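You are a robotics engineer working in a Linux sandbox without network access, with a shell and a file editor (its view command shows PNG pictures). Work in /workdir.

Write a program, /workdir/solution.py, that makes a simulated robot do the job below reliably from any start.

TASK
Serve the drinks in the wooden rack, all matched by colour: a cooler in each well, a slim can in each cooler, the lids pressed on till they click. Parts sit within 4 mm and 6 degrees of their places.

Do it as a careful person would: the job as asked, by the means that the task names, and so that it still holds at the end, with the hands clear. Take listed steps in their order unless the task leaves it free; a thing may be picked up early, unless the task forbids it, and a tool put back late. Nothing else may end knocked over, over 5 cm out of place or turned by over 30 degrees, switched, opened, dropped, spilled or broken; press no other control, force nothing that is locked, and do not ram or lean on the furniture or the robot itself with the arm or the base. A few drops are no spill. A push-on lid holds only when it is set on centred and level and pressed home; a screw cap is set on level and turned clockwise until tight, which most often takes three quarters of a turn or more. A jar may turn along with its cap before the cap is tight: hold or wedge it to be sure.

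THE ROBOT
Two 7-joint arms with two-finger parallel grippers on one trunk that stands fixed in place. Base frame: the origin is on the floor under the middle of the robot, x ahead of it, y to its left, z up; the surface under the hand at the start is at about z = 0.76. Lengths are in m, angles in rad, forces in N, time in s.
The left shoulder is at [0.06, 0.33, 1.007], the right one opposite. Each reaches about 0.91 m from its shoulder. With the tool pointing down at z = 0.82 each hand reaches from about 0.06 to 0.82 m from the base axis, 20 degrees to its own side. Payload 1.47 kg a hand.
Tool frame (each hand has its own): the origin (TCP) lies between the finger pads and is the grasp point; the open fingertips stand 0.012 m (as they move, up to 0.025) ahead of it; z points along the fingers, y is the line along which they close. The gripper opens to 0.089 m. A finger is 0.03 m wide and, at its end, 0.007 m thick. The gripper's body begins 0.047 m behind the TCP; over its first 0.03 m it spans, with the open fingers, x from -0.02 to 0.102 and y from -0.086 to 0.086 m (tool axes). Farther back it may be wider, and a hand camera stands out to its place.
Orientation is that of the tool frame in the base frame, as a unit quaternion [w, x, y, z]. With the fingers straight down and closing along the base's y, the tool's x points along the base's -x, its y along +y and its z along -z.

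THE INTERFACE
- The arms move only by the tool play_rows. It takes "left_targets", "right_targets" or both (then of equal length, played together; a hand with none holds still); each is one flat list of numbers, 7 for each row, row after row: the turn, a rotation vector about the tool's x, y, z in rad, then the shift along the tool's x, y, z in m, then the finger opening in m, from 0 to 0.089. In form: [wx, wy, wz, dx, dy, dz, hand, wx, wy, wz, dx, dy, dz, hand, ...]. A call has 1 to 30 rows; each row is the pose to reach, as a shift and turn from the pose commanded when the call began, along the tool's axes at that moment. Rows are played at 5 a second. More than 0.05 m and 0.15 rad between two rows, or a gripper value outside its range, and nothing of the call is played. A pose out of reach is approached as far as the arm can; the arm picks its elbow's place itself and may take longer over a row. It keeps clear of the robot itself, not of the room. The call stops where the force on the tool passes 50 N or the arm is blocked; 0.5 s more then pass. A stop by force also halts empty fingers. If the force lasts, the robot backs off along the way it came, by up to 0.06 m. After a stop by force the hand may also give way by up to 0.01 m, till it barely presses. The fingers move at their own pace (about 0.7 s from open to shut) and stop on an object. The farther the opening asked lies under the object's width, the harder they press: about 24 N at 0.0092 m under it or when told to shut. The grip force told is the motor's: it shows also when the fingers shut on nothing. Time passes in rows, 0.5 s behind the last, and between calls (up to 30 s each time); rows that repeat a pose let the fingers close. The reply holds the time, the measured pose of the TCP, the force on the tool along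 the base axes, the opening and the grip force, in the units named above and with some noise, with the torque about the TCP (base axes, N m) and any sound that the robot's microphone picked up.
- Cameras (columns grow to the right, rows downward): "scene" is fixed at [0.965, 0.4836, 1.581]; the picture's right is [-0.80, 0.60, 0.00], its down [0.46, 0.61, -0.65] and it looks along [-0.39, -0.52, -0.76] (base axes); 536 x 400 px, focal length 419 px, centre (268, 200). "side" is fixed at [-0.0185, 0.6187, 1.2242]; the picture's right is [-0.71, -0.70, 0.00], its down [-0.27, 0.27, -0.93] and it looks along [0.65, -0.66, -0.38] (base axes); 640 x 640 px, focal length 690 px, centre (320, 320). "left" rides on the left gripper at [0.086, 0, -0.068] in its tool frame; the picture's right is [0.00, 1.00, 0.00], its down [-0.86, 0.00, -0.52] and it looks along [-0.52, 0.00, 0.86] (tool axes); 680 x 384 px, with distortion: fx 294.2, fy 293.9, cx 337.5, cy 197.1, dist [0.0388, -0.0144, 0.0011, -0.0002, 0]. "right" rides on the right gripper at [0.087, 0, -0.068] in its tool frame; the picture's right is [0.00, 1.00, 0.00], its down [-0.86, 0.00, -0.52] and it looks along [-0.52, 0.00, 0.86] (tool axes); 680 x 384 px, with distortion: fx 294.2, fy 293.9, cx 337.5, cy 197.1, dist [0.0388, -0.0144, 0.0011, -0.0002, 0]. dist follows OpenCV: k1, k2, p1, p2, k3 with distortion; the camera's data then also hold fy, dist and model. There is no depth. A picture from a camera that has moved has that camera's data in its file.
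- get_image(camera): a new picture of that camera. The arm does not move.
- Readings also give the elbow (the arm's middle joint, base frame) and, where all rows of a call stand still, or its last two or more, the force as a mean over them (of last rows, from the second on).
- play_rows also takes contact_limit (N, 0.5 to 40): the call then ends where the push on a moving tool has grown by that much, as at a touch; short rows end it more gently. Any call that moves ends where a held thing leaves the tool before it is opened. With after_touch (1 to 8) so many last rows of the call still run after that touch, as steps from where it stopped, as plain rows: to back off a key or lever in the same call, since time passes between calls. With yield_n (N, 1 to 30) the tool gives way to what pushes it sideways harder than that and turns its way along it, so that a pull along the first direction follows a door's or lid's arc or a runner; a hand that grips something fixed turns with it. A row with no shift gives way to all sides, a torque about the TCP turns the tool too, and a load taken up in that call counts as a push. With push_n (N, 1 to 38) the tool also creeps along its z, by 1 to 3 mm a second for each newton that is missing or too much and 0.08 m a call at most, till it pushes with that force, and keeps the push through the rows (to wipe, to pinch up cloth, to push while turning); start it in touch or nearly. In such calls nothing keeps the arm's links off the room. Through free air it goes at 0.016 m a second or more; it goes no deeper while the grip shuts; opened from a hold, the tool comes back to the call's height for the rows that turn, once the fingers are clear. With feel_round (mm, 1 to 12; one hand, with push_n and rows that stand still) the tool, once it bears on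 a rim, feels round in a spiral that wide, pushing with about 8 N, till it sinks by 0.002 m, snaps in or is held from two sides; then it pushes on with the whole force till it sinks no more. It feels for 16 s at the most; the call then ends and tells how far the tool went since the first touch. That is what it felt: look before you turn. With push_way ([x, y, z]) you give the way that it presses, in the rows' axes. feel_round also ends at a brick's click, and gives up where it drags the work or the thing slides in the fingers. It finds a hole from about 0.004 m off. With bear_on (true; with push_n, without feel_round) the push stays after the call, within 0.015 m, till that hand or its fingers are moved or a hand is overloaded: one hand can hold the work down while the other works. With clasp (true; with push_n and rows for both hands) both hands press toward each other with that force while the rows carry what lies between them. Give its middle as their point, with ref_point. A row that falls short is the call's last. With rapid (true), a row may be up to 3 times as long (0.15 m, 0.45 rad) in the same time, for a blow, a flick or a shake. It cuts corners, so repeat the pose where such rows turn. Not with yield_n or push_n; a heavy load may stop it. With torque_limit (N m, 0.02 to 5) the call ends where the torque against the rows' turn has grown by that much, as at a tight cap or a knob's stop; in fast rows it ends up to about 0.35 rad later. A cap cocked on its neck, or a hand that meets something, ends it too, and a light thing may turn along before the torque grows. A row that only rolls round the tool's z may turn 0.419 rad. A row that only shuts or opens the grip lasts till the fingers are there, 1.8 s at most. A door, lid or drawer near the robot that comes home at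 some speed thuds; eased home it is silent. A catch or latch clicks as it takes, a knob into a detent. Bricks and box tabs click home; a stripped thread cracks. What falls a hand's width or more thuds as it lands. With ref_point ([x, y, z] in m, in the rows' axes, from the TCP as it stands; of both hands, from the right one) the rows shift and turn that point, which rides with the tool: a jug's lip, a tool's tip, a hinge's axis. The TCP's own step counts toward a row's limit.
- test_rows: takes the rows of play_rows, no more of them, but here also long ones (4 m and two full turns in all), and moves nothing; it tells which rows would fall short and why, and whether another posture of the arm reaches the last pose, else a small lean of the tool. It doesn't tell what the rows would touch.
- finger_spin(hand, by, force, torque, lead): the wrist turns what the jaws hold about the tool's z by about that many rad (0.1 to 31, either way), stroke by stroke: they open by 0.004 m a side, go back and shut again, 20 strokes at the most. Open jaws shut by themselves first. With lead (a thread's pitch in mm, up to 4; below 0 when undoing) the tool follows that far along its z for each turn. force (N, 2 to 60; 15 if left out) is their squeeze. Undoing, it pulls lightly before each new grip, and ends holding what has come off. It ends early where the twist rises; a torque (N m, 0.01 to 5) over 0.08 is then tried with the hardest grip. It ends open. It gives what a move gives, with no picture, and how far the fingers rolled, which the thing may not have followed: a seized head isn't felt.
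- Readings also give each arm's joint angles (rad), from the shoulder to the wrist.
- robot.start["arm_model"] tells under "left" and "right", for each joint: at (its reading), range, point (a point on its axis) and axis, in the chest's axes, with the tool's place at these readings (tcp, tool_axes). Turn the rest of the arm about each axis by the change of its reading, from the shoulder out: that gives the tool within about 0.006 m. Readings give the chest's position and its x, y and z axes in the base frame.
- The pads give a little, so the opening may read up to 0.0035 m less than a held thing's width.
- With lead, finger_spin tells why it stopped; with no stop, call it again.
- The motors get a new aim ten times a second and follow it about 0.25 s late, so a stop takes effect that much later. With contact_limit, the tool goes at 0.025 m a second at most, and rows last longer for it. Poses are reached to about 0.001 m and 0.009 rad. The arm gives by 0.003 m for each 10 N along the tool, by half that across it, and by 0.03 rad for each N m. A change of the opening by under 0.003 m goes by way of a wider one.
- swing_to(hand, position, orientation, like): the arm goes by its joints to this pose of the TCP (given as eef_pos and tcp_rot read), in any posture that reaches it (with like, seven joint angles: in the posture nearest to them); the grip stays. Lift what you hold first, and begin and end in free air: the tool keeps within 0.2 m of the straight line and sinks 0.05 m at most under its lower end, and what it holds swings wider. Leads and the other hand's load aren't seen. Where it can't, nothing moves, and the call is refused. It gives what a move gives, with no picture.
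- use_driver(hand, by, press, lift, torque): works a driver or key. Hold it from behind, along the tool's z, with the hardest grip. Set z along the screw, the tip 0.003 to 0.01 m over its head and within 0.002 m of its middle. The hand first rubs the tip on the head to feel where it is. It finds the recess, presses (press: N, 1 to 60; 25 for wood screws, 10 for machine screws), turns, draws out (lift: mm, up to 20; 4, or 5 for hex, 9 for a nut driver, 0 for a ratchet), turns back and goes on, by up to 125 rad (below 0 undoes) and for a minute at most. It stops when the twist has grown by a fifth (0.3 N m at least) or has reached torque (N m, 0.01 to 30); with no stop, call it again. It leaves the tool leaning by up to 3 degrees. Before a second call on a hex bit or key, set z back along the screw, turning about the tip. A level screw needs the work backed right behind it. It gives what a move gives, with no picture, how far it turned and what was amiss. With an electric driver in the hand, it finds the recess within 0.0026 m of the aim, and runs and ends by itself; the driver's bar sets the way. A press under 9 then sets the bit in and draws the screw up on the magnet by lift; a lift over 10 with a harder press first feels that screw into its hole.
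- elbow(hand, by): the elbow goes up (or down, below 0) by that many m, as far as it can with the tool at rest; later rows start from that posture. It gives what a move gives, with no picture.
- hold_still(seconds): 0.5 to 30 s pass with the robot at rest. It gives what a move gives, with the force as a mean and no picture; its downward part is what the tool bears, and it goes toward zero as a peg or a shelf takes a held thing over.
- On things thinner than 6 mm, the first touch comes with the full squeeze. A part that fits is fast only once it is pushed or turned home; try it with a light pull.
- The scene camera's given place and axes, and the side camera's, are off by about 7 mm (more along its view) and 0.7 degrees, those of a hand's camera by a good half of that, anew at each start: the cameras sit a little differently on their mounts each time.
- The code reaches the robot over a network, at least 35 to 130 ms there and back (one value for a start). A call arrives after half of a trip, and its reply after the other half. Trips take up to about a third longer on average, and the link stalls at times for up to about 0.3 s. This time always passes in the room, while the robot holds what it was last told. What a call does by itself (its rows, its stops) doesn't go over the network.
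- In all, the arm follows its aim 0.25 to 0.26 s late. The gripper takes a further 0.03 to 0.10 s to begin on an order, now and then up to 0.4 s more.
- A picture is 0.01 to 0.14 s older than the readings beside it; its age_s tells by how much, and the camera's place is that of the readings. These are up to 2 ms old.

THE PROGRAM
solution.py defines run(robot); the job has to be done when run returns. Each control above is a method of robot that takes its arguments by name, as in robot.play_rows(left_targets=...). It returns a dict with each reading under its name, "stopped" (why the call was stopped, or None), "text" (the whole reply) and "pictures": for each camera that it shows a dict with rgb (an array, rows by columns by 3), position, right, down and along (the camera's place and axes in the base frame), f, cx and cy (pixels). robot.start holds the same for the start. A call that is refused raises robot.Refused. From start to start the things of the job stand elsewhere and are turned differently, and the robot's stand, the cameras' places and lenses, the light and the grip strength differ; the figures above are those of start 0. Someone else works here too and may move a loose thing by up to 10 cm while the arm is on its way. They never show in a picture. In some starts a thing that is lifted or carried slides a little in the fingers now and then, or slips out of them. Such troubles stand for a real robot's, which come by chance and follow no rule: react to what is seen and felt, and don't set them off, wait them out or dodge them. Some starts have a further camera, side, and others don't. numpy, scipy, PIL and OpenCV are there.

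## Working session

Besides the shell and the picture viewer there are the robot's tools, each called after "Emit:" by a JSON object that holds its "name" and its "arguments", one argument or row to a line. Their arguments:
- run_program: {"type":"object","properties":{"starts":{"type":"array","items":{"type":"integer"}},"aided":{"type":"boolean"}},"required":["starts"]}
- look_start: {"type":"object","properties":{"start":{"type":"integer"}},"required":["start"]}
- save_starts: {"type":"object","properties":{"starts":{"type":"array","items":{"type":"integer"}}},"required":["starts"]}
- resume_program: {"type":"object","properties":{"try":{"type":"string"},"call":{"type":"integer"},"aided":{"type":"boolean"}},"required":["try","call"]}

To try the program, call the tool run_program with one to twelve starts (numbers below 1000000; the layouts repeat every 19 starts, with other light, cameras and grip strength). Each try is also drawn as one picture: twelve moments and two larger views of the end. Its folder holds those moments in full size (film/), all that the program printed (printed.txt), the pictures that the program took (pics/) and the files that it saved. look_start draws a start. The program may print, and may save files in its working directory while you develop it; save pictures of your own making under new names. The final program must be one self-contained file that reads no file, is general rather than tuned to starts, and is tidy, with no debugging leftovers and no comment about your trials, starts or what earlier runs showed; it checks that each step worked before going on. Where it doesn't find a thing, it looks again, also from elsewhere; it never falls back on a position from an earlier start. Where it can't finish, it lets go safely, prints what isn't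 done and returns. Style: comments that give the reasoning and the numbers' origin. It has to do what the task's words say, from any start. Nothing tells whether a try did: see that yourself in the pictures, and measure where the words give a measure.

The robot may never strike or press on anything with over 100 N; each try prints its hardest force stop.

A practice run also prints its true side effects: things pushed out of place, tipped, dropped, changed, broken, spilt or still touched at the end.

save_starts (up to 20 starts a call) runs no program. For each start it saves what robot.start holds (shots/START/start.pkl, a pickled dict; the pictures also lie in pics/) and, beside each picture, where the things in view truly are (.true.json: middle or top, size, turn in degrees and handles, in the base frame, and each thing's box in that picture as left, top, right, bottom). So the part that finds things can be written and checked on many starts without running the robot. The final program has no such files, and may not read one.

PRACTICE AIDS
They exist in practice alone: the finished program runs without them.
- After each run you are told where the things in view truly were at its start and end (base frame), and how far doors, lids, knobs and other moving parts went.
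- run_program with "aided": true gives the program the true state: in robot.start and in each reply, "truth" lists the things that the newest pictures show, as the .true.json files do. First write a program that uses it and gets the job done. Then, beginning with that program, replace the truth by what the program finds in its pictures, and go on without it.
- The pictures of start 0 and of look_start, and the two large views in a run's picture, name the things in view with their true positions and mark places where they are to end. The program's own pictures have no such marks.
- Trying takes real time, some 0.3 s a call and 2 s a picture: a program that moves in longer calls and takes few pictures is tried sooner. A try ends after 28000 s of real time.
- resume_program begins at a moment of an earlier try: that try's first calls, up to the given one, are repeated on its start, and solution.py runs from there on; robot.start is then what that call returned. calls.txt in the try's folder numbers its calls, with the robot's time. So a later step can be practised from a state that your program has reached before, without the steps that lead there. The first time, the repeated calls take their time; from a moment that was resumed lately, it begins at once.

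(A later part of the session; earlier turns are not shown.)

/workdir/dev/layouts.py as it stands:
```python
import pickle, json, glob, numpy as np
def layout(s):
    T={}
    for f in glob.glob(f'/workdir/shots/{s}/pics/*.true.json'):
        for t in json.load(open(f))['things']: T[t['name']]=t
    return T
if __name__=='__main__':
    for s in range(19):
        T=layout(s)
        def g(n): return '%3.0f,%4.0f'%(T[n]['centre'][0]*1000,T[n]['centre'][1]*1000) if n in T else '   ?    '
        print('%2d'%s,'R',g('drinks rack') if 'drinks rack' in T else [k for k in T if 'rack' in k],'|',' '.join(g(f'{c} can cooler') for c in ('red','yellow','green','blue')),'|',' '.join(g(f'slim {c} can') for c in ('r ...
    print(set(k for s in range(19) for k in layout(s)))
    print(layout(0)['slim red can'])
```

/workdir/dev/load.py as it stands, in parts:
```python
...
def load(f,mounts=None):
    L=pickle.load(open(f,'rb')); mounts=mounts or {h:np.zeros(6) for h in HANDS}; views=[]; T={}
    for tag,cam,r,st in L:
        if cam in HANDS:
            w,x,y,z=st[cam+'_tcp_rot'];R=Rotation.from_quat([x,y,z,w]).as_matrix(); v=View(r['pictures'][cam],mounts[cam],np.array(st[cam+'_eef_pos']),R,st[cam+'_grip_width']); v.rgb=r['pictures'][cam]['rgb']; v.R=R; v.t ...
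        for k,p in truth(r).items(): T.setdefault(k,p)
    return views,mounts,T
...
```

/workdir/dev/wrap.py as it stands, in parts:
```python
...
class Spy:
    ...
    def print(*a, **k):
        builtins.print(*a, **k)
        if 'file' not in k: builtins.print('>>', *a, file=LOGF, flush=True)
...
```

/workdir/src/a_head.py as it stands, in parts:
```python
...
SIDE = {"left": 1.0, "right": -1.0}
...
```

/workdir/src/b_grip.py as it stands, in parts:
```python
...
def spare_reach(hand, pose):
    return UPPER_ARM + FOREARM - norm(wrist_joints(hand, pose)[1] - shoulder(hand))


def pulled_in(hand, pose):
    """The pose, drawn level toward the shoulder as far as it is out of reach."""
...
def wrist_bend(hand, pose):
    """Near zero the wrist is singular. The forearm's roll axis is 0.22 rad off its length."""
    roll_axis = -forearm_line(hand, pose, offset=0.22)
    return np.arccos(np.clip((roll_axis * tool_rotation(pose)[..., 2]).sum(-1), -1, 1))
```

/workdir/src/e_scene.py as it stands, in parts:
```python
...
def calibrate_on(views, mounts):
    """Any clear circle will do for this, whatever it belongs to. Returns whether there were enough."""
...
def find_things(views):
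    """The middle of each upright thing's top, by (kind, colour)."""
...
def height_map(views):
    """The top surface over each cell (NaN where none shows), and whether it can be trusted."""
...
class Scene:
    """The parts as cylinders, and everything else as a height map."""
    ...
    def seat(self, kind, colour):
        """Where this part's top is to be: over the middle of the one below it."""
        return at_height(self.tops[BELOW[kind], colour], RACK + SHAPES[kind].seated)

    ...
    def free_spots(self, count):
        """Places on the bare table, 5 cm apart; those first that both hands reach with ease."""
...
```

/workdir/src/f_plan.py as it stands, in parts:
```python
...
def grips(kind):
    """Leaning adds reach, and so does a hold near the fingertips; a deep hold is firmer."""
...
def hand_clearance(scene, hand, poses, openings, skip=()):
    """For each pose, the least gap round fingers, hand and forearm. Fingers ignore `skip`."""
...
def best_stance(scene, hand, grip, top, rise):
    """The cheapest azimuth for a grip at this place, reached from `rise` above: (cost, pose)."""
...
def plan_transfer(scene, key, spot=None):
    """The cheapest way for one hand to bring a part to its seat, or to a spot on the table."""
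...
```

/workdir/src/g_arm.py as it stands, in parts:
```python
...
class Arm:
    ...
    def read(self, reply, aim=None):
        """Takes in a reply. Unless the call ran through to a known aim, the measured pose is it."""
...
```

```bash
cd /workdir; for r in 012_start111 012_start112 012_start116; do echo == $r; grep -B14 -A2 "fell short" runs/$r/log.txt | cut -c1-330; done
```

```text
== 012_start111
111 R 20 t244 [469.7   1.7 860.6] az16 t20.3 F [0.1 0.7 0.2] g60.1/28 e1.29 q[-0.5  0.4  0.8] {'contact_limit': 3}    [yellow cooler rel [-0.9 -0.5  3.4] tilt 0]
   e [-1.4  1.4 -0.2  2.8  0.4] roll -1.6
112 R 8 t246 [469.4   0.6 844.6] az16 t20.3 F [ 0.  -0.2  1.1] g60.1/28 e1.29 q[-0.5  0.4  0.8] {'contact_limit': 3} TOUCH   [yellow cooler rel [-0.6 -0.5  3.4] tilt 0]
113 R 1 t247 [469.4   0.6 844.6] az16 t20.3 F [ 0.5 -0.3 -0.8] g74.8/0 e1.29 q[-0.5  0.4  0.8]     [yellow cooler rel [-0.6 -0.5  3.4] tilt 0]
114 R 8 t249 [469.5  -1.  879.1] az16 t20.3 F [-0.4  1.3 -0.1] g74.8/0 e1.29 q[-0.4  0.4  0.7] {'contact_limit': 8}    [yellow cooler rel [ -0.2   1.1 -31.1] tilt 0]
   e [ 0.1 -1.6 -0.9  0.   0. ] roll -1.6
115 R 9 t252 [414.7 -17.1 975.7] az16 t20.3 F [-0.9  0.  -0.2] g74.8/0 e1.30 q[-0.2  0.7  0.6]    
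   e [-0.1 -0.8  1.7  0.   0. ] roll -1.6
116 pic 40 right
measure ('cooler', 'yellow') ('moved', array([-1.3,  0.1]), 'err', array([-0.3,  0.1]), 'size -0.7 sup 1.00')
117 R 0 t254 [414.6 -17.1 975.7] az16 t20.3 F [ 0.5  0.3 -1.1] g74.8/0 e1.30 q[-0.2  0.7  0.6] {'seconds': 1.0}   
118 R 1 t254 [414.6 -17.1 975.7] az16 t20.3 F [-0.4  0.5 -0.2] g74.8/0 e1.30 q[-0.2  0.7  0.6]    
119 R 1 t255 [414.4 -17.2 974.8] az16 t20.3 F [ 0.4 -0.2  0.7] g74.8/0 e1.30 q[-0.2  0.7  0.6] {'contact_limit': 8}   
   e [-0.3 -0.1 -0.9  0.   0. ] roll -1.6
>> Looking again: the right hand fell short of its goal.
120 R 18 t259 [ 361.5 -378.7 1139.2] az0 t17.2 F [0.  0.3 0.2] g74.8/0 e1.24 q[-0.2  1.4  0.1]    
   e [ 1.5  1.3 -0.8  5.3  1. ] roll 4.9
== 012_start112
   e [-0.4 -0.8  0.3  0.6  0.4] roll 0.8
199 R 15 t421 [794.  -81.9 942.1] az19 t23.2 F [-0.4  0.   0.1] g55.1/24 e1.15 q[-0.5  1.   0.2] {'contact_limit': 10} TOUCH   [green can rel [ -1.    0.2 -29.1] tilt 0] [green lid rel [ -0.   -0.1 -14.1] tilt 3]
inserted [-0.3  0.6  4.5 -1.   2.7]
200 R 3 t422 [795.4 -81.4 938.3] az18 t24.1 F [-2.9  0.1 12.2] g55.1/24 e1.15 q[-0.5  0.9  0.2] {'push_n': 20, 'push_way': [-0.39322394451519777, 0.0012535662660719399, 0.9194418731119032]}  ['heard: snap']  [green can rel [ -1.5  -0.1 -25.3] tilt 1] [green lid rel [ -0.3   0.5 -14.3] tilt 1]
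inserted [ 1.1  1.1  0.7 -2.4 19.4]
201 R 1 t424 [795.2 -81.7 937.4] az18 t24.1 F [ 0.5 -0.9 -0.2] g70.1/0 e1.15 q[-0.5  0.9  0.2]     [green can rel [ -2.2   0.4 -24.4] tilt 0] [green lid rel [ -2.2   0.4 -13.4] tilt 0]
202 R 4 t425 [793.5 -80.6 942.6] az19 t23.1 F [0.7 0.3 0.4] g70.1/0 e1.15 q[-0.5  1.   0.2] {'contact_limit': 8}    [green can rel [ -0.9  -1.2 -29.6] tilt 0] [green lid rel [ -0.9  -1.2 -18.6] tilt 0]
   e [ -1.9   0.8 -13.4   1.8 -18. ] roll 6.9
203 R 7 t427 [745.  -99.  981.5] az18 t23.2 F [ 0.6 -0.3 -0.2] g70.1/0 e1.21 q[-0.5  0.9  0.2]    
   e [  0.5   0.1 -12.5  -0.2 -16. ] roll 6.8
204 R 0 t429 [745.1 -99.  981.5] az18 t23.1 F [-1.  -0.2  0.4] g70.1/0 e1.21 q[-0.5  0.9  0.2] {'seconds': 1.0}   
205 R 1 t430 [745.2 -99.1 981.5] az18 t23.1 F [0.3 0.4 1. ] g70.1/0 e1.21 q[-0.5  0.9  0.2]    
206 R 1 t430 [745.2 -99.1 981.5] az18 t23.1 F [-0.6  0.1  0.3] g70.1/0 e1.21 q[-0.5  0.9  0.2] {'contact_limit': 8}   
   e [  0.7   0.  -12.5  -0.2 -17.9] roll 6.5
>> Looking again: the right hand fell short of its goal.
207 R 22 t435 [ 362.  -377.9 1136.6] az0 t16.3 F [-0.4 -0.5 -0.5] g70.1/0 e1.25 q[ 0.2  1.4 -0.4]    
   e [  2.    2.1  -3.4   2.3 -15.1] roll 12.4
== 012_start116
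   e [0.5 0.7 0.4 3.5 1.8] roll -0.9
253 L 15 t534 [ 680.6 -232.   941.2] az-42 t37.7 F [0.1 0.5 0.8] g55.5/28 e1.11 q[-0.5  0.7  0.2] {'contact_limit': 10} TOUCH   [yellow can rel [  6.7   0.6 -28.2] tilt 0] [yellow lid rel [  7.4  -0.1 -14.2] tilt 7]
inserted [ 0.5 -2.   2.7  4.6  8.6]
254 L 3 t535 [ 681.3 -232.3  938.8] az-42 t38.5 F [-1.8  1.  10.7] g55.5/28 e1.11 q[-0.5  0.6  0.2] {'push_n': 20, 'push_way': [-0.6115971039735872, 0.0008318926858435216, 0.7911689392068421]}  ['heard: snap']  [yellow can rel [  7.4   0.3 -25.8] tilt 1] [yellow lid rel [  8.1  -0.4 -14.8] tilt 2]
inserted [ 1.2 -2.3  0.3 -1.7 23.1]
255 L 1 t536 [ 681.2 -232.3  938.8] az-42 t38.7 F [-0.2  0.3  0. ] g70.0/0 e1.11 q[-0.5  0.6  0.2]     [yellow can rel [  6.    0.5 -25.8] tilt 0] [yellow lid rel [  6.    0.5 -14.8] tilt 0]
256 L 4 t538 [ 679.3 -231.3  942.8] az-42 t37.3 F [ 0.1 -0.2 -0.3] g70.0/0 e1.11 q[-0.5  0.7  0.2] {'contact_limit': 8}    [yellow can rel [  8.1   1.  -29.8] tilt 0] [yellow lid rel [  8.1   1.  -18.8] tilt 0]
   e [ -2.    1.  -13.2  -1.5 -20.8] roll -3.2
257 L 5 t539 [ 665.1 -217.7  981.2] az-42 t37.4 F [-0.7  0.1 -0.5] g70.0/0 e1.15 q[-0.5  0.7  0.2]    
   e [ -1.9   0.4 -12.8   1.1 -19.4] roll -3.0
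258 R 0 t541 [ 360.1 -382.7 1142.6] az0 t17.2 F [ 0.3 -0.2 -0.6] g70.1/0 e1.25 q[ 0.2  1.4 -0.3] {'seconds': 1.0}   
259 L 1 t542 [ 665.2 -217.7  981.3] az-42 t37.5 F [-0.3  0.1 -0.5] g70.0/0 e1.15 q[-0.5  0.7  0.2]    
260 L 1 t543 [ 665.2 -217.8  981.3] az-42 t37.5 F [ 0.3 -0.1 -0.1] g70.0/0 e1.15 q[-0.5  0.7  0.2] {'contact_limit': 8}   
   e [ -1.8   0.3 -12.7  -1.9 -18.4] roll -2.1
>> Looking again: the left hand fell short of its goal.
261 L 29 t549 [ 361.5  377.2 1141.6] az-0 t16.6 F [0.1 0.6 0. ] g88.9/0 e1.25 q[ 0.   1.4 -0.2]    
   e [  1.5  -2.8   1.6  -1.4 -11.1] roll -18.4
```

```bash
cd /workdir; grep -B42 "fell short" runs/012_start111/log.txt | head -30 | cut -c1-330; echo; for r in runs/01[12]_*; do grep -A5 "push_n" $r/log.txt | grep -E "^   e|push_n" | sed -e "s/, 'push_way': \[[^]]*\]//" -e 's/ e[01]\.[0-9]* q\[[^]]*\]//' | cut -c1-150 | awk -v r=$(basename $r) '{print r, $0}' ; done | head -90
```

```text
95 R 3 t209 [ 699.3 -133.3  848. ] az-13 t10.5 F [-0.2 -0.2  0.8] g58.4/26 e1.20 q[-0.1  0.8  0.6] {'push_n': 12, 'push_way': [-0.17010339692759416, 0.0032002144143657638, 0.9854210232085551], 'feel_round': 4} stopped in row 3 (right hand): it sank and bears again, or is held from two sides; the commanded pose is now the measure
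inserted [ 0.1 -1.2 -1.3 -3.5  9.9]
96 R 1 t210 [ 699.3 -133.3  847.8] az-13 t10.5 F [0.1 0.  0.1] g74.9/0 e1.20 q[-0.1  0.8  0.6]     [red cooler rel [-0.4  0.2 14.2] tilt 0]
97 R 10 t213 [ 699.1 -133.1  892.8] az-13 t10.6 F [-0.2  0.4 -0.5] g74.9/0 e1.21 q[-0.1  0.9  0.6] {'contact_limit': 8}    [red cooler rel [ -0.1   0.1 -30.8] tilt 0]
   e [-0.2  0.2 -1.2 -0.2  2.2] roll -1.0
98 R 8 t215 [ 635.5 -120.   972.2] az-13 t17.1 F [1.  0.5 0.1] g74.9/0 e1.27 q[-0.2  0.9  0.7]    
   e [-2.4 -2.1 -1.8 -1.3 -1.3] roll -4.0
99 pic 36 right
measure ('cooler', 'red') ('moved', array([-0.1, -1.4]), 'err', array([-0.2, -0.5]), 'size 1.5 sup 0.83')
pick ('cooler', 'yellow') right tilt 20 cost 2.9 True
100 R 14 t219 [689.6  38.9 974.1] az39 t19.6 F [ 0.2 -0.2 -0.7] g74.9/0 e1.20 q[-0.1  1.  -0.1]    
   e [ 2.   3.   0.1  2.9 -7. ] roll 2.4
101 pic 37 right
measure ('cooler', 'yellow') ('moved', array([-0.5,  0.1]), 'err', array([-0.3, -0.1]), 'size 0.0 sup 1.00')
102 R 6 t221 [728.   69.4 974.1] az39 t20.2 F [-0.1  0.5  0.3] g74.9/0 e1.11 q[-0.2  1.2 -0.1]    
   e [-0.6 -0.2  0.1  4.   2.7] roll -0.5
103 R 11 t225 [733.5  72.  892.7] az39 t20.1 F [-0.2  0.6  0. ] g74.9/0 e1.11 q[-0.2  1.  -0.1] {'contact_limit': 5}    [yellow cooler rel [ -0.4   0.3 -39.7] tilt 0]
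   e [0.8 0.1 0.8 3.4 2.3] roll -0.6
104 pic 38 right
105 R 6 t227 [733.7  72.2 849.1] az39 t20.1 F [ 1.1  0.1 -0.6] g74.9/0 e1.10 q[-0.2  0.9 -0.1] {'contact_limit': 5}    [yellow cooler rel [-0.7  0.3  3.9] tilt 0]
   e [1.  0.3 0.2 3.4 2.3] roll -0.6
106 pic 39 right
107 R 1 t228 [733.9  72.2 849.7] az38 t20.2 F [0.6 0.2 0.9] g60.1/28 e1.10 q[-0.2  0.9 -0.1]     [yellow cooler rel [-0.8  0.4  3.3] tilt 0]
108 R 27 t230 [732.9  72.6 959.2] az38 t19.9 F [-0.4 -0.8 -0.5] g60.1/28 e1.09 q[-0.1  1.2 -0.1]   ['right hand out of reach, approached as far as the arm can: row 6 (row 6: the arm is stretched; short by 0.018 m and 0.0 rad)']  [yellow cooler rel [-1.1  0.1  3.8] tilt 0]
   e [0. 0. 0. 0. 0.] roll 4.7
109 R 0 t232 [733.1  72.7 959.6] az38 t20.0 F [-0.1 -0.2 -0.7] g60.1/28 e1.09 q[-0.1  1.2 -0.1] {'seconds': 1.0}    [yellow cooler rel [-1.3  0.1  3.4] tilt 0]
110 R 20 t237 [ 469.8   -2.8 1017.9] az16 t20.4 F [ 0.4  0.  -0.8] g60.1/28 e1.30 q[-0.2  0.8  0.5]     [yellow cooler rel [-0.8  0.   3.1] tilt 0]
   e [-1.3 -3.1 -1.7  0.5  2.1] roll 0.3
111 R 20 t244 [469.7   1.7 860.6] az16 t20.3 F [0.1 0.7 0.2] g60.1/28 e1.29 q[-0.5  0.4  0.8] {'contact_limit': 3}    [yellow cooler rel [-0.9 -0.5  3.4] tilt 0]
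   e [-1.4  1.4 -0.2  2.8  0.4] roll -1.6

011_start100 173 R 3 t396 [ 710.2 -233.4  866.6] az9 t19.8 F [-5.3 -5.3 10.4] g60.3/28 {'push_n': 12, 'feel_round': 4}  ['the right tool went since the first touch
011_start100    e [ 0.4  4.2 -5.1 -0.2  3.8] roll -11.6
011_start102 79 L 3 t186 [ 675.1 -142.   850.3] az-37 t20.5 F [1.  1.8 7.9] g60.5/28 {'push_n': 12, 'feel_round': 4}  ['the left tool went since the first touch: [
011_start102    e [ -2.8   0.3  -8.   -1.7 -14.1] roll 2.5
011_start102 98 R 3 t229 [ 678.9 -142.4  851.2] az40 t10.6 F [-0.6  1.3  0.2] g58.7/25 {'push_n': 12, 'feel_round': 4} stopped in row 3 (right hand): it sank and b
011_start102    e [ 0.3  0.7 -0.2  0.9 -1.6] roll 3.6
011_start102 115 R 3 t278 [ 771.7 -236.5  898.4] az31 t47.8 F [-0.9  0.6  6.2] g58.4/24 {'push_n': 12, 'feel_round': 4}  ['the right tool went since the first touc
011_start102 116 R 3 t294 [ 766.3 -237.6  888.1] az29 t46.3 F [ 1.1  0.2 -0.4] g58.4/24 {'push_n': 12, 'feel_round': 8}  ['the right tool went since the first touc
011_start102    e [  0.1   1.8   1.2   0.1 -10.3] roll 2.2
011_start102 199 R 3 t475 [ 774.1 -236.   853.9] az-22 t9.9 F [-0.2  0.2  0.6] g58.2/25 {'push_n': 12, 'feel_round': 4} stopped in row 3 (right hand): it sank and 
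011_start102    e [ 1.6  0.9 -0.4 -2.5  0.5] roll -3.5
011_start102 217 R 3 t527 [ 678.  -235.1  866.3] az33 t28.6 F [ 3.2 -3.1  7.4] g58.8/25 {'push_n': 12, 'feel_round': 4}  ['the right tool went since the first touc
011_start102    e [-3.6  3.8 -6.2 -0.2 -5.1] roll -9.2
011_start104 78 R 3 t168 [ 700.  -129.6  857.1] az55 t9.7 F [-0.3  0.1  0.8] g58.5/23 {'push_n': 12, 'feel_round': 4} stopped in row 3 (right hand): it sank and be
011_start104    e [ 0.3  1.6  0.2 -0.8  1.6] roll 3.0
011_start104 173 R 3 t374 [ 696.3 -226.7  866.1] az4 t20.6 F [ 2.4 -1.3  7.3] g58.3/23 {'push_n': 12, 'feel_round': 4}  ['the right tool went since the first touch
011_start104    e [ -3.    1.8  -7.1   9.3 -15.8] roll 0.9
011_start105 95 R 3 t197 [ 705.4 -190.5  850. ] az-3 t10.5 F [ 0.5  0.  -0.2] g59.4/28 {'push_n': 12, 'feel_round': 4} stopped in row 3 (right hand): it sank and b
011_start105    e [ 0.2 -0.3  0.1  0.   0. ] roll -4.4
011_start105 113 R 3 t242 [ 711.6 -282.9  860.1] az4 t18.4 F [-0.4 -0.3  1.1] g59.0/26 {'push_n': 12, 'feel_round': 4} stopped in row 3 (right hand): it sank and b
011_start105    e [ 0.3 -0.3 -0.2  0.1  3.3] roll -2.5
011_start105 218 R 3 t444 [ 807.1 -282.8  938.4] az4 t23.9 F [-2.1  0.3 14.1] g55.1/28 {'push_n': 20}    [blue can rel [ -1.2  -1.1 -25.4] tilt 1] [blue lid rel [ 
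011_start105 219 R 3 t446 [ 806.3 -284.9  934.9] az4 t25.3 F [-0.8  0.2  0.5] g55.1/28 {'push_n': 20, 'feel_round': 4} stopped in row 3 (right hand): it sank and b
011_start105    e [ 0.2  0.2 -0.3 -0.  -2.5] roll 1.8
011_start105    e [ 1.6  0.7 -1.3  0.4 -6.8] roll -0.3
011_start106 61 R 3 t145 [ 784.4 -135.6  859.4] az13 t20.5 F [ 4.  -6.2  8.1] g59.0/26 {'push_n': 12, 'feel_round': 4}  ['the right tool went since the first touch
011_start106    e [-4.8  7.9 -9.9  9.7 -6.3] roll -18.3
011_start107 95 R 3 t206 [ 791.6 -228.7  849.3] az30 t42.6 F [-0.6 -0.1  0.3] g60.5/28 {'push_n': 12, 'feel_round': 4} stopped in row 3 (right hand): it sank and b
011_start107    e [ 0.3 -0.1 -0.3  0.   0. ] roll 1.6
011_start107 113 R 3 t250 [ 696.  -232.9  866.8] az32 t25.3 F [0.3 0.8 0.3] g58.6/24 {'push_n': 12, 'feel_round': 4} stopped in row 3 (right hand): it sank and bea
011_start107    e [ 0.  -1.   1.  -0.   4.2] roll -0.9
011_start107 237 R 3 t501 [ 789.5 -228.6  936.4] az16 t38.1 F [-2.1 -0.9 13.8] g55.3/28 {'push_n': 20}  ['heard: snap']  [blue can rel [  4.5  -0.6 -23.4] tilt 1] 
011_start107    e [ -1.   -2.1 -11.9   0.6 -20.2] roll -2.3
011_start108 95 R 3 t210 [ 798.  -132.6  858.9] az10 t28.2 F [-3.9 -2.1  7.1] g58.3/24 {'push_n': 12, 'feel_round': 4}  ['the right tool went since the first touch
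011_start108    e [-0.4  1.5 -6.9  1.4 -3.1] roll -7.9
011_start108 113 R 3 t249 [ 694.6 -229.2  850. ] az31 t42.8 F [-0.6  0.1  0. ] g59.2/27 {'push_n': 12, 'feel_round': 4} stopped in row 3 (right hand): it sank and 
011_start108    e [-0.7  0.   0.1 -2.1  1.7] roll -0.5
011_start109 95 R 3 t218 [ 790.6 -237.8  849.4] az30 t48.1 F [-3.4  3.   8.7] g60.4/28 {'push_n': 12, 'feel_round': 4}  ['the right tool went since the first touch
011_start109    e [  0.5  -5.   -7.3   0.3 -11.6] roll -3.5
011_start109 113 R 3 t250 [ 797.1 -233.7  849.9] az8 t20.2 F [0.1 0.5 0.5] g59.6/28 {'push_n': 12, 'feel_round': 4} stopped in row 3 (right hand): it sank and bear
011_start109    e [ 0.9  0.7  0.2  2.  -0. ] roll -5.0
012_start110 61 R 3 t141 [ 791.7 -184.1  861.4] az14 t20.7 F [-1.4  2.4  9.2] g58.3/25 {'push_n': 12, 'feel_round': 4}  ['the right tool went since the first touch
012_start110    e [-1.  -2.6 -9.   1.6 -9.6] roll 4.6
012_start110 169 L 3 t390 [ 694.  -178.7  866.5] az-37 t28.3 F [-1.9 -1.1  7.6] g58.4/26 {'push_n': 12, 'feel_round': 4}  ['the left tool went since the first touc
012_start110    e [ 0.6  2.9 -9.2 -1.2 -2.6] roll -6.9
012_start111 95 R 3 t209 [ 699.3 -133.3  848. ] az-13 t10.5 F [-0.2 -0.2  0.8] g58.4/26 {'push_n': 12, 'feel_round': 4} stopped in row 3 (right hand): it sank and 
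012_start111    e [-0.2  0.2 -1.2 -0.2  2.2] roll -1.0
012_start111 179 R 3 t387 [ 691.7 -226.2  850.5] az2 t21.4 F [-1.8 -0.8  0.2] g59.6/27 {'push_n': 12, 'feel_round': 4} stopped in row 3 (right hand): it sank and b
012_start111    e [ 0.9  0.5  0.7 -0.2  0.4] roll -3.5
012_start111 266 R 3 t567 [ 799.1 -136.3  938.1] az37 t24.1 F [-3.6  0.4 13.7] g56.1/28 {'push_n': 20}  ['heard: snap']  [green can rel [ -2.1   0.7 -25.1] tilt 2]
012_start111    e [ -1.2  -0.8 -13.3  -0.3 -15.4] roll 7.6
012_start112 200 R 3 t422 [795.4 -81.4 938.3] az18 t24.1 F [-2.9  0.1 12.2] g55.1/24 {'push_n': 20}  ['heard: snap']  [green can rel [ -1.5  -0.1 -25.3] tilt 1] [g
012_start112    e [ -1.9   0.8 -13.4   1.8 -18. ] roll 6.9
012_start113 113 L 3 t250 [ 701.1 -180.3  849.9] az-52 t41.4 F [-0.8 -0.7  0.7] g59.6/27 {'push_n': 12, 'feel_round': 4} stopped in row 3 (left hand): it sank and 
012_start113    e [-0.9  0.2 -0.6 -0.8  1.5] roll 3.2
012_start114 61 R 3 t138 [ 784.8 -184.1  858.4] az11 t19.6 F [-0.2 -0.7  0.8] g58.5/19 {'push_n': 12, 'feel_round': 4} stopped in row 3 (right hand): it sank and b
012_start114    e [-0.4  0.3 -0.8  0.3  5.2] roll 1.9
012_start114 114 L 3 t271 [ 687.1 -184.1  849.1] az-54 t42.5 F [-2.1  0.8  8. ] g58.6/18 {'push_n': 12, 'feel_round': 4}  ['the left tool went since the first touc
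012_start114    e [ -0.7   1.9  -9.2   1.9 -17.8] roll 1.2
012_start115 115 L 3 t274 [ 699.5 -177.5  866.6] az-37 t28.2 F [-4.5 -0.8  7.8] g58.9/24 {'push_n': 12, 'feel_round': 4}  ['the left tool went since the first touc
012_start115    e [ 2.1  3.2 -9.4 -0.3 -2.8] roll -3.4
012_start116 254 L 3 t535 [ 681.3 -232.3  938.8] az-42 t38.5 F [-1.8  1.  10.7] g55.5/28 {'push_n': 20}  ['heard: snap']  [yellow can rel [  7.4   0.3 -25.8] tilt 
012_start116    e [ -2.    1.  -13.2  -1.5 -20.8] roll -3.2
012_start117 115 R 3 t262 [ 786.5 -186.8  848.3] az13 t20.6 F [0.4 2.1 6.8] g60.1/28 {'push_n': 12, 'feel_round': 4}  ['the right tool went since the first touch: 
012_start117    e [-1.2 -1.6 -9.2  0.4 -5.2] roll 4.7
012_start117 150 R 3 t353 [ 694.2 -282.8  860.5] az8 t20.6 F [-2.2  8.4  5. ] g60.0/28 {'push_n': 12, 'feel_round': 4}  ['the right tool went since the first touch
012_start117    e [  0.5  -9.6  -3.8 -10.5 -11.3] roll 20.3
012_start117 233 R 3 t567 [ 787.6 -280.9  849.3] az5 t9.4 F [-0.7 -0.8  0.5] g59.2/25 {'push_n': 12, 'feel_round': 4} stopped in row 3 (right hand): it sank and be
012_start117    e [-0.3 -1.  -1.1 -0.   2. ] roll -3.0
012_start118 62 L 3 t145 [784.1  26.7 850.3] az-23 t26.1 F [-0.8  0.7  1.2] g60.3/22 {'push_n': 12, 'feel_round': 4} stopped in row 3 (left hand): it sank and bear
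012_start118    e [ 0.4  0.5 -0.  -0.7  7.2] roll 6.6
```

```bash
cd /workdir; grep -h "out of reach" runs/0{08,09,10,11,12}_*/log.txt | sed -e 's/ F \[[^]]*\]//' | cut -c1-330; cat > dev/t15.py <<'E'
exec(open('dev/load.py').read())
for z in (0.85,0.9,0.959,1.0,1.018):
    p=np.array([0.7335,0.0724,z,np.radians(38),np.radians(20)])
    print(z,spare_reach('right',p),pulled_in('right',p)[:3]*1000, wrist_bend('right',p))
E
python3 dev/t15.py; grep -n "pick" -A8 runs/012_start117/log.txt | grep -B3 -A12 "blue" | head -5; grep -n ">>" runs/012_start117/log.txt
```

```text
276 L 18 t614 [746.7 194.2 934.7] az-41 t0.0 g70.0/0 e1.08 q[-0.2  1.6 -0.5] {'contact_limit': 8}  ['left hand out of reach, approached as far as the arm can: row 15 (row 15: the arm is stretched; short by 0.009 m and 0.0 rad)'] 
108 R 27 t230 [732.9  72.6 959.2] az38 t19.9 g60.1/28 e1.09 q[-0.1  1.2 -0.1]   ['right hand out of reach, approached as far as the arm can: row 6 (row 6: the arm is stretched; short by 0.018 m and 0.0 rad)']  [yellow cooler rel [-1.1  0.1  3.8] tilt 0]
0.85 0.017608321476933253 [733.5  72.4 850. ] 0.8691075470394505
0.9 0.01176005414993142 [733.5  72.4 900. ] 0.9864874081041513
0.959 -4.53998199215766e-05 [732.12  71.6  959.  ] 1.2514119724059551
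1.0 -0.011236330650313708 [ 721.92   65.71 1000.  ] 1.311611211829415
1.018 -0.016887793003682927 [ 716.63   62.66 1018.  ] 1.3373595583447597
230-140 R 11 t316 [722.1  21.7 892.8] az35 t20.1 F [0.3 0.5 0.8] g74.6/0 e1.16 q[-0.4  0.8  0.1] {'contact_limit': 5}    [yellow cooler rel [ -1.3   0.1 -39.8] tilt 0]
231-   e [ 0.8  0.6  0.5 -0.2  1.2] roll 0.2
--
330:pick ('cooler', 'blue') left tilt 47 cost 10.2 False
331-202 L 28 t489 [875.   15.8 974. ] az-14 t47.0 F [ 0.4 -0.2  0.3] g89.1/0 e1.04 q[-0.9  0.8  0.4]    
86:>> Looking again: the green cooler does not show where it should be.
256:>> Looking again: no hand can get at the blue cooler.
670:>> All four drinks are served.
```

```bash
cd /workdir; cat dev/t5.py; sed -n 245,262p runs/012_start117/log.txt | cut -c1-400; grep -E "^pick|^found" runs/012_start117/log.txt | cut -c1-250
```

```text
from load import *
from layouts import layout
def synth(s):
    L=layout(s); T=truth({'truth':list(L.values())})
    g=ground_grid(*AREA,CELL); H=np.full(g.shape[:2],TABLE); H[g[...,0]<0.34]=np.nan
    r=np.array(L['drinks rack']['centre']); ty=L['serving tray']['centre'][1] if 'serving tray' in L else r[1]+0.29
    H[(abs(g[...,0]-r[0])<0.105)&(abs(g[...,1]-r[1])<0.105)]=RACK
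    for c,rad,z in (((0.715,r[1]+0.617),0.128,0.895),((0.855,ty+0.075),0.038,0.885),((0.59,r[1]-0.08),0.024,0.85),((0.61,r[1]-0.22),0.04,0.85)): H[apart(g,np.array(c))<rad]=z
    H[(g[...,0]>0.965)]=0.85
    return Scene(T,H,np.ones(H.shape,bool))
def simulate(sc):
    out=[]
    for kind in BELOW:
        while True:
            keys=[(kind,c) for c in COLOURS if not sc.is_placed(kind,c)]
            if not keys: break
            t=time.time(); p=choose_transfer(sc,keys)
            gap=hand_clearance(sc,p.hand,p.pick[None],(p.grip.width,p.grip.opening),[p.key])[0]
            s=f"{p.key[1][0]}{p.key[0][:2]}:{p.hand[0].upper()}{np.degrees(p.grip.tilt):.0f}"
            if p.cost>7 or gap<0.009: s+=f"(c{p.cost:.0f} g{gap*1000:.0f} a{p.grip.ahead*1000:.0f} d{p.grip.depth*1000:.0f} r{spare_reach(p.hand,p.pick)*1000:.0f})"
            if not p.to_seat: s+='>%.2f,%.2f'%tuple(p.place[:2])
            out.append(s); sc.tops[p.key]=p.grip.top(p.place)
            if len(out)>24: return out
    return out
if __name__=='__main__':
  for s in (map(int,sys.argv[1:]) if sys.argv[1:] else range(19)):
    t=time.time()
    try: print(s,' '.join(simulate(synth(s))),'%.0fs'%(time.time()-t))
    except Trouble as e: print(s,e)
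149 R 8 t335 [ 692.  -278.1  875. ] az5 t20.1 F [-0.3 -0.2 -0.2] g60.0/28 e1.25 q[-0.3  0.5  0.2] {'contact_limit': 10} TOUCH   [yellow cooler rel [-1.   0.2  2. ] tilt 0]
inserted [ 0.7  1.  14.4 -0.1 -0.3]
150 R 3 t353 [ 694.2 -282.8  860.5] az8 t20.6 F [-2.2  8.4  5. ] g60.0/28 e1.24 q[-0.3  0.5  0.1] {'push_n': 12, 'push_way': [-0.3428544004607226, -0.0021116452435990755, 0.9393861831212356], 'feel_round': 4}  ['the right tool went since the first touch: [0.0021, -0.0047, 0.0007]']  [yellow cooler rel [-2.1  1.1  2.5] tilt 3]
inserted [ 2.9 -3.7 -0.1 55.9 10.1]
151 R 1 t355 [ 694.  -283.   860.3] az8 t20.6 F [-0.1  0.6  0.4] g75.1/0 e1.24 q[-0.3  0.5  0.1]     [yellow cooler rel [-2.7  2.4  1.7] tilt 0]
152 R 7 t357 [ 694.7 -292.4  890.2] az7 t20.0 F [-0.3  0.2 -0.2] g75.1/0 e1.25 q[-0.3  0.6  0.1] {'contact_limit': 8}    [yellow cooler rel [ -2.1  12.8 -28.2] tilt 0]
   e [  0.5  -9.6  -3.8 -10.5 -11.3] roll 20.3
153 R 8 t359 [ 633.9 -293.7  969.9] az7 t20.2 F [-0.7  0.2 -0.3] g75.1/0 e1.29 q[-0.1  0.7 -0. ]    
   e [ 0.4 -6.7 -4.1 -8.8 -7.2] roll 22.9
154 pic 60 right
measure ('cooler', 'yellow') ('moved', array([ 0.6, -1.6]), 'err', array([-0.5, -0.8]), 'size 0.4 sup 0.97')
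>> Looking again: no hand can get at the blue cooler.
155 R 16 t385 [ 359.6 -378.6 1140.5] az-0 t17.0 F [-0.1  0.7  0.4] g75.1/0 e1.25 q[ 0.2  1.4 -0.3]    
   e [-0.4  1.4  0.5 -3.7 -2.9] roll -2.6
156 L 6 t387 [ 381.8  440.9 1071.3] az0 t25.0 F [-0.8 -0.9  0.2] g89.1/0 e1.25 q[ 0.2  1.  -0.5]    
   e [ 1.5  0.9 -0.5  4.3 -0.7] roll -1.1
157 pic 61 left
158 L 8 t390 [ 514.3  441.9 1075.6] az25 t31.1 F [-0.1 -0.3  0.4] g89.1/0 e1.29 q[0.1 0.7 0.1]    
found 16 []
pick ('cooler', 'green') right tilt 20 cost 1.9 True
found 16 []
pick ('cooler', 'green') right tilt 20 cost 1.5 True
pick ('cooler', 'red') right tilt 10 cost 1.0 True
pick ('cooler', 'yellow') right tilt 20 cost 2.4 True
found 16 []
pick ('cooler', 'blue') left tilt 47 cost 10.2 False
pick ('cooler', 'blue') right tilt 10 cost 1.0 True
pick ('can', 'green') right tilt 20 cost 0.9 True
pick ('can', 'blue') right tilt 20 cost 1.3 True
pick ('can', 'red') right tilt 10 cost 0.7 True
pick ('can', 'yellow') right tilt 10 cost 0.9 True
pick ('lid', 'green') right tilt 16 cost 1.2 True
pick ('lid', 'blue') right tilt 23 cost 2.7 True
pick ('lid', 'red') right tilt 23 cost 2.9 True
pick ('lid', 'yellow') right tilt 37 cost 8.7 True
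```

```bash
cd /workdir; cat dev/t6.py; grep -nE "pic |found|^pick" runs/012_start117/log.txt | awk '{print $2,$3,$4}' | tr '\n' ';' | cut -c1-1500
```

```text
from load import *
for f in sys.argv[1:]:
    views,mounts,T=load(f'runs/{f}/log.pkl'); views=views[:22]; t=time.time()
    calibrate_on(views,list(mounts.values())); tops=find_things(views); H=height_map(views); sc=Scene(dict(tops),*H)
    E=np.array([tops[k]-T[k] for k in tops])*1000
    p=choose_transfer(sc,[('cooler',c) for c in COLOURS])
    print(f,len(tops),E.mean(0),np.abs(E-E.mean(0)).max(0),round(time.time()-t),p.key,np.array(sc.free_spots(4))[:,:2].tolist())
D=[d for d in pickle.load(open('dev/atgrip.pkl','rb')) if d['stage']==0]
print([(d['run'],d['i']) for d in D if not stands_at(View(d['pic'],d['mount'],d['tcp'],d['R'],d['width']),d['key'][0],d['before'])])
pic 0 left;pic 1 left;pic 2 left;pic 3 left;pic 4 left;pic 5 left;pic 6 left;pic 7 left;pic 8 left;pic 9 left;pic 10 left;pic 11 right;pic 12 right;pic 13 right;pic 14 right;pic 15 right;pic 16 right;pic 17 right;pic 18 right;pic 19 right;pic 20 right;pic 21 right;16 [] ;('cooler', 'green') right;pic 22 right;pic 23 right;pic 24 left;pic 25 left;pic 26 left;pic 27 left;pic 28 left;pic 29 left;pic 30 left;pic 31 left;pic 32 left;pic 33 left;pic 34 left;pic 35 right;pic 36 right;pic 37 right;pic 38 right;pic 39 right;pic 40 right;pic 41 right;pic 42 right;pic 43 right;pic 44 right;pic 45 right;16 [] ;('cooler', 'green') right;pic 46 right;pic 47 right;pic 48 right;pic 49 right;pic 50 right;('cooler', 'red') right;pic 51 right;pic 52 right;pic 53 right;pic 54 right;pic 55 right;('cooler', 'yellow') right;pic 56 right;pic 57 right;pic 58 right;pic 59 right;pic 60 right;pic 61 left;pic 62 left;pic 63 left;pic 64 left;pic 65 left;pic 66 left;pic 67 left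;pic 68 left;pic 69 left;pic 70 left;pic 71 left;pic 72 right;pic 73 right;pic 74 right;pic 75 right;pic 76 right;pic 77 right;pic 78 right;pic 79 right;pic 80 right;pic 81 right;pic 82 right;16 [] ;('cooler', 'blue') left;pic 83 left;pic 84 left;pic 85 left;pic 86 left;('cooler', 'blue') right;pic 87 right;pic 88 right;pic 89 right;pic 90 right;pic 91 right;('can', 'green') right;pic 92 right;pic 93 right;pic 94 right;pic 95 right;pic 96 right;('can', 'blue') right;pic 97 right;pic 98 right;pic 99 right;pic 100 right;pic 101 right;(
```

```bash
cd /workdir; cat > dev/t15.py <<'E'
from load import *
views,mounts,T=load('runs/012_start117/log.pkl')
calibrate_on(views[:22],list(mounts.values()))
for a in (0,24,61):
    vs=views[a:a+22]
    sc=Scene(find_things(vs),*height_map(vs))
    for c in ('green','red','yellow'): sc.tops['cooler',c]=sc.seat('cooler',c)
    key=('cooler','blue'); print(a,sc.tops[key]*1000,np.array(sc.free_spots(4))[:,:2].tolist())
    for hand in SIDE:
        for g in grips('cooler'):
            c,p=best_stance(sc,hand,g,sc.tops[key],0.04)
            if p is not None: print('  ',hand,'%.0f a%.0f d%.0f'%(np.degrees(g.tilt),g.ahead*1000,g.depth*1000),'%.1f'%c,'az %.0f'%np.degrees(p[3]),'reach %.1f'%(1000*spare_reach(hand,p)),'gap %.1f'%(1000*hand_clearance(sc,hand,p[None],(g.width,g.opening),[key])[0]))
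    print([ (p and (p.cost,p.hand,p.place)) for p in (plan_transfer(sc,key,s) for s in sc.free_spots(4))])
    pickle.dump(sc,open(f'dev/sc117_{a}.pkl','wb'))
print({k:(v*1000).round() for k,v in sc.tops.items()})
E
cd dev; cd ..; PYTHONDONTWRITEBYTECODE=1 python3 dev/t15.py
```

```text
0 [886.72  12.62 847.4 ] [[0.40000000000000013, 5.551115123125783e-16], [0.4500000000000002, 5.551115123125783e-16], [0.4500000000000002, 0.0500000000000006], [0.40000000000000013, 0.0500000000000006]]
   left 47 a14 d12 inf az -29 reach 5.8 gap 0.0
   left 47 a14 d3 4.2 az -6 reach 2.6 gap 10.0
[None, None, None, None]
24 [886.63  12.44 847.6 ] [[0.40000000000000013, 5.551115123125783e-16], [0.4500000000000002, 5.551115123125783e-16], [0.3500000000000001, 5.551115123125783e-16], [0.4500000000000002, 0.0500000000000006]]
   left 47 a14 d12 inf az -29 reach 5.8 gap 0.0
   left 47 a14 d3 7.5 az -6 reach 2.7 gap 7.1
[None, None, None, None]
61 [886.94  12.37 847.6 ] [[0.40000000000000013, 5.551115123125783e-16], [0.4500000000000002, 5.551115123125783e-16], [0.3500000000000001, 5.551115123125783e-16], [0.44000000000000017, 0.0500000000000006]]
   left 47 a14 d12 13.4 az -21 reach 6.7 gap 5.0
   left 47 a14 d3 2.9 az -14 reach 6.2 gap 11.2
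[(np.float64(10.186772722717826), 'left', array([ 0.39,  0.01,  0.84, -0.77,  0.82])), (np.float64(10.349780510924827), 'left', array([ 0.44,  0.  ,  0.84, -0.31,  0.82])), (np.float64(10.186772722717826), 'left', array([ 0.34,  0.01,  0.84, -0.85,  0.82])), (np.float64(10.186772722717826), 'left', array([ 0.43,  0.06,  0.84, -0.64,  0.82]))]
{('well', 'blue'): array([ 787., -282.,  794.]), ('well', 'red'): array([ 692., -184.,  795.]), ('well', 'yellow'): array([ 690., -280.,  794.]), ('well', 'green'): array([ 788., -186.,  795.]), ('cooler', 'blue'): array([887.,  12., 848.]), ('cooler', 'red'): array([ 692., -184.,  862.]), ('cooler', 'green'): array([ 788., -186.,  862.]), ('cooler', 'yellow'): array([ 690., -280.,  862.]), ('can', 'red'): array([627., -66., 899.]), ('can', 'blue'): array([629.,  23., 899.]), ('can', 'yellow'): array([537.,  26., 899.]), ('can', 'green'): array([535., -64., 899.]), ('lid', 'red'): array([724., 111., 781.]), ('lid', 'blue'): array([634., 204., 781.]), ('lid', 'green'): array([542., 206., 781.]), ('lid', 'yellow'): array([726., 202., 781.])}
```

```bash
cd /workdir; cp -r src dev/src_v012; python3 dev/t5.py
```

```text
0 bco:R20 gco:L42 rco:L20 yco:L42 bca:R20 gca:R28 rca:R10 yca:R10 gli:R23 rli:L23 yli:L30 bli:L16>0.50,0.00 bli:R16 14s
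1 bco:R20 gco:L42 rco:R10 yco:L28 bca:R20 gca:R28 yca:R10 rca:R10 gli:R30 rli:L23 yli:L30 bli:L8>0.50,0.00 bli:R16 13s
2 gco:R20 rco:R10 bco:R20(c4 g8 a0 d3 r54) yco:L42 gca:R20 bca:R20 yca:R10 rca:R10 gli:R16 bli:R30 rli:L23 yli:L37(c9 g15 a6 d-13 r152) 11s
3 gco:R20 rco:R10 yco:R20 gli:L8>0.40,0.00 bco:L47(c12 g10 a14 d3 r2)>0.47,0.17 bco:R10 gca:R20 bca:R20 yca:R10 rca:R10 gli:R16 bli:R23 rli:R23 yli:R37(c9 g15 a6 d-13 r9) 42s
4 gco:L28 rco:L10 yco:L20 bco:L35(c10 g9 a0 d-5 r18) gca:L28 bca:R35 rca:L10 yca:R20 gli:L23 rli:L8 yli:L23 bli:L37(c7 g27 a6 d-13 r262) 12s
5 gco:R20 bco:R42 rco:R10 yco:L42(c7 g14 a8 d3 r32) bca:R20 gca:R28 yca:R10 rca:R10 gli:R23 bli:R30 rli:L30 yli:L-18(c7 g20 a0 d-12 r26)>0.50,0.00 yli:R8 14s
6 bco:R10 gco:R28 rco:R10 yco:R42 gca:R20 bca:R20 yca:R10 rca:R10 gli:R16 bli:R23 rli:R30 yli:L16>0.50,0.00 yli:R8 12s
7 gco:R20 rco:L20 bco:R47 yco:R28 gca:R20 bca:R20 yca:R10 rca:R10 gli:R16 bli:R30 rli:L23 yli:L37(c9 g14 a6 d-13 r126) 13s
8 bco:R10 gco:R20 rco:R10 yco:R20 gca:R20 bca:R20 yca:R10 rca:R10 gli:R16 bli:R23 rli:R30 yli:R37(c10 g15 a6 d-13 r5) 11s
9 bco:R20 rco:R10 gco:R20 yco:R28 bca:R20 gca:R28 yca:R10 rca:R10 gli:R30 bli:R30 rli:L23 yli:L37(c9 g15 a6 d-13 r139) 12s
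10 bco:R20 gco:R20 rco:R10 yco:R20(c4 g8 a0 d3 r54) bca:R20 gca:R20 yca:R10 rca:R10 gli:R23 bli:R23 rli:R23 yli:R37(c8 g25 a6 d-13 r12) 11s
11 gco:R20 rco:L28 bco:R42 yco:R28 bca:R20 gca:R20 yca:R10 rca:R10 gli:R23 bli:R30 rli:L23 yli:L37(c10 g15 a6 d-13 r126) 14s
12 gco:R20 rco:R10 bco:R42 yco:R28(c8 g7 a0 d-5 r35) bca:R20 gca:R28 yca:R10 rca:R10 gli:R23 rli:L23 bli:R37(c7 g15 a6 d-13 r19) yli:L37(c9 g15 a6 d-13 r139) 12s
13 bco:R20 gco:R28 rco:R10 yco:R42 bca:R20 gca:R28 yca:R10 rca:R10 gli:R23 bli:R37(c7 g24 a6 d-13 r25) rli:L23 yli:L37(c10 g15 a6 d-13 r136) 15s
14 gco:R20 rco:R10 bco:R47(c7 g16 a8 d12 r7) yco:L42(c7 g14 a8 d12 r31) bca:R20 gca:R28 yca:R10 rca:R10 gli:R23 bli:R37(c7 g13 a6 d-13 r21) rli:L30 yli:L-9>0.50,0.00 yli:R8 15s
15 bco:R20 gco:L42 rco:L20 yco:L28 gca:R28 bca:R20 yca:R10 rca:R10 rli:L23 gli:L37(c8 g16 a6 d-13 r365) yli:L30 bli:L8>0.50,0.00 bli:R16 17s
16 gco:R20 bco:R10 rco:R10 yco:R20 bca:R20 gca:R28 rca:R10 yca:R10 gli:R23 bli:R30 rli:L23 yli:L37(c9 g15 a6 d-13 r140) 12s
17 gco:L42 rco:L20 yco:L28 bco:R47(c12 g13 a14 d3 r3) bca:R20 gca:R28 yca:R10 rca:R10 gli:R23 rli:L23 yli:L30 bli:L8>0.50,0.00 bli:R16 10s
18 bco:R20 gco:L42 rco:L20 yco:L42 gca:R28 bca:R28 yca:R10 rca:R10 gli:R23 rli:L23 yli:L30 bli:L16>0.50,0.00 bli:R16 12s
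```

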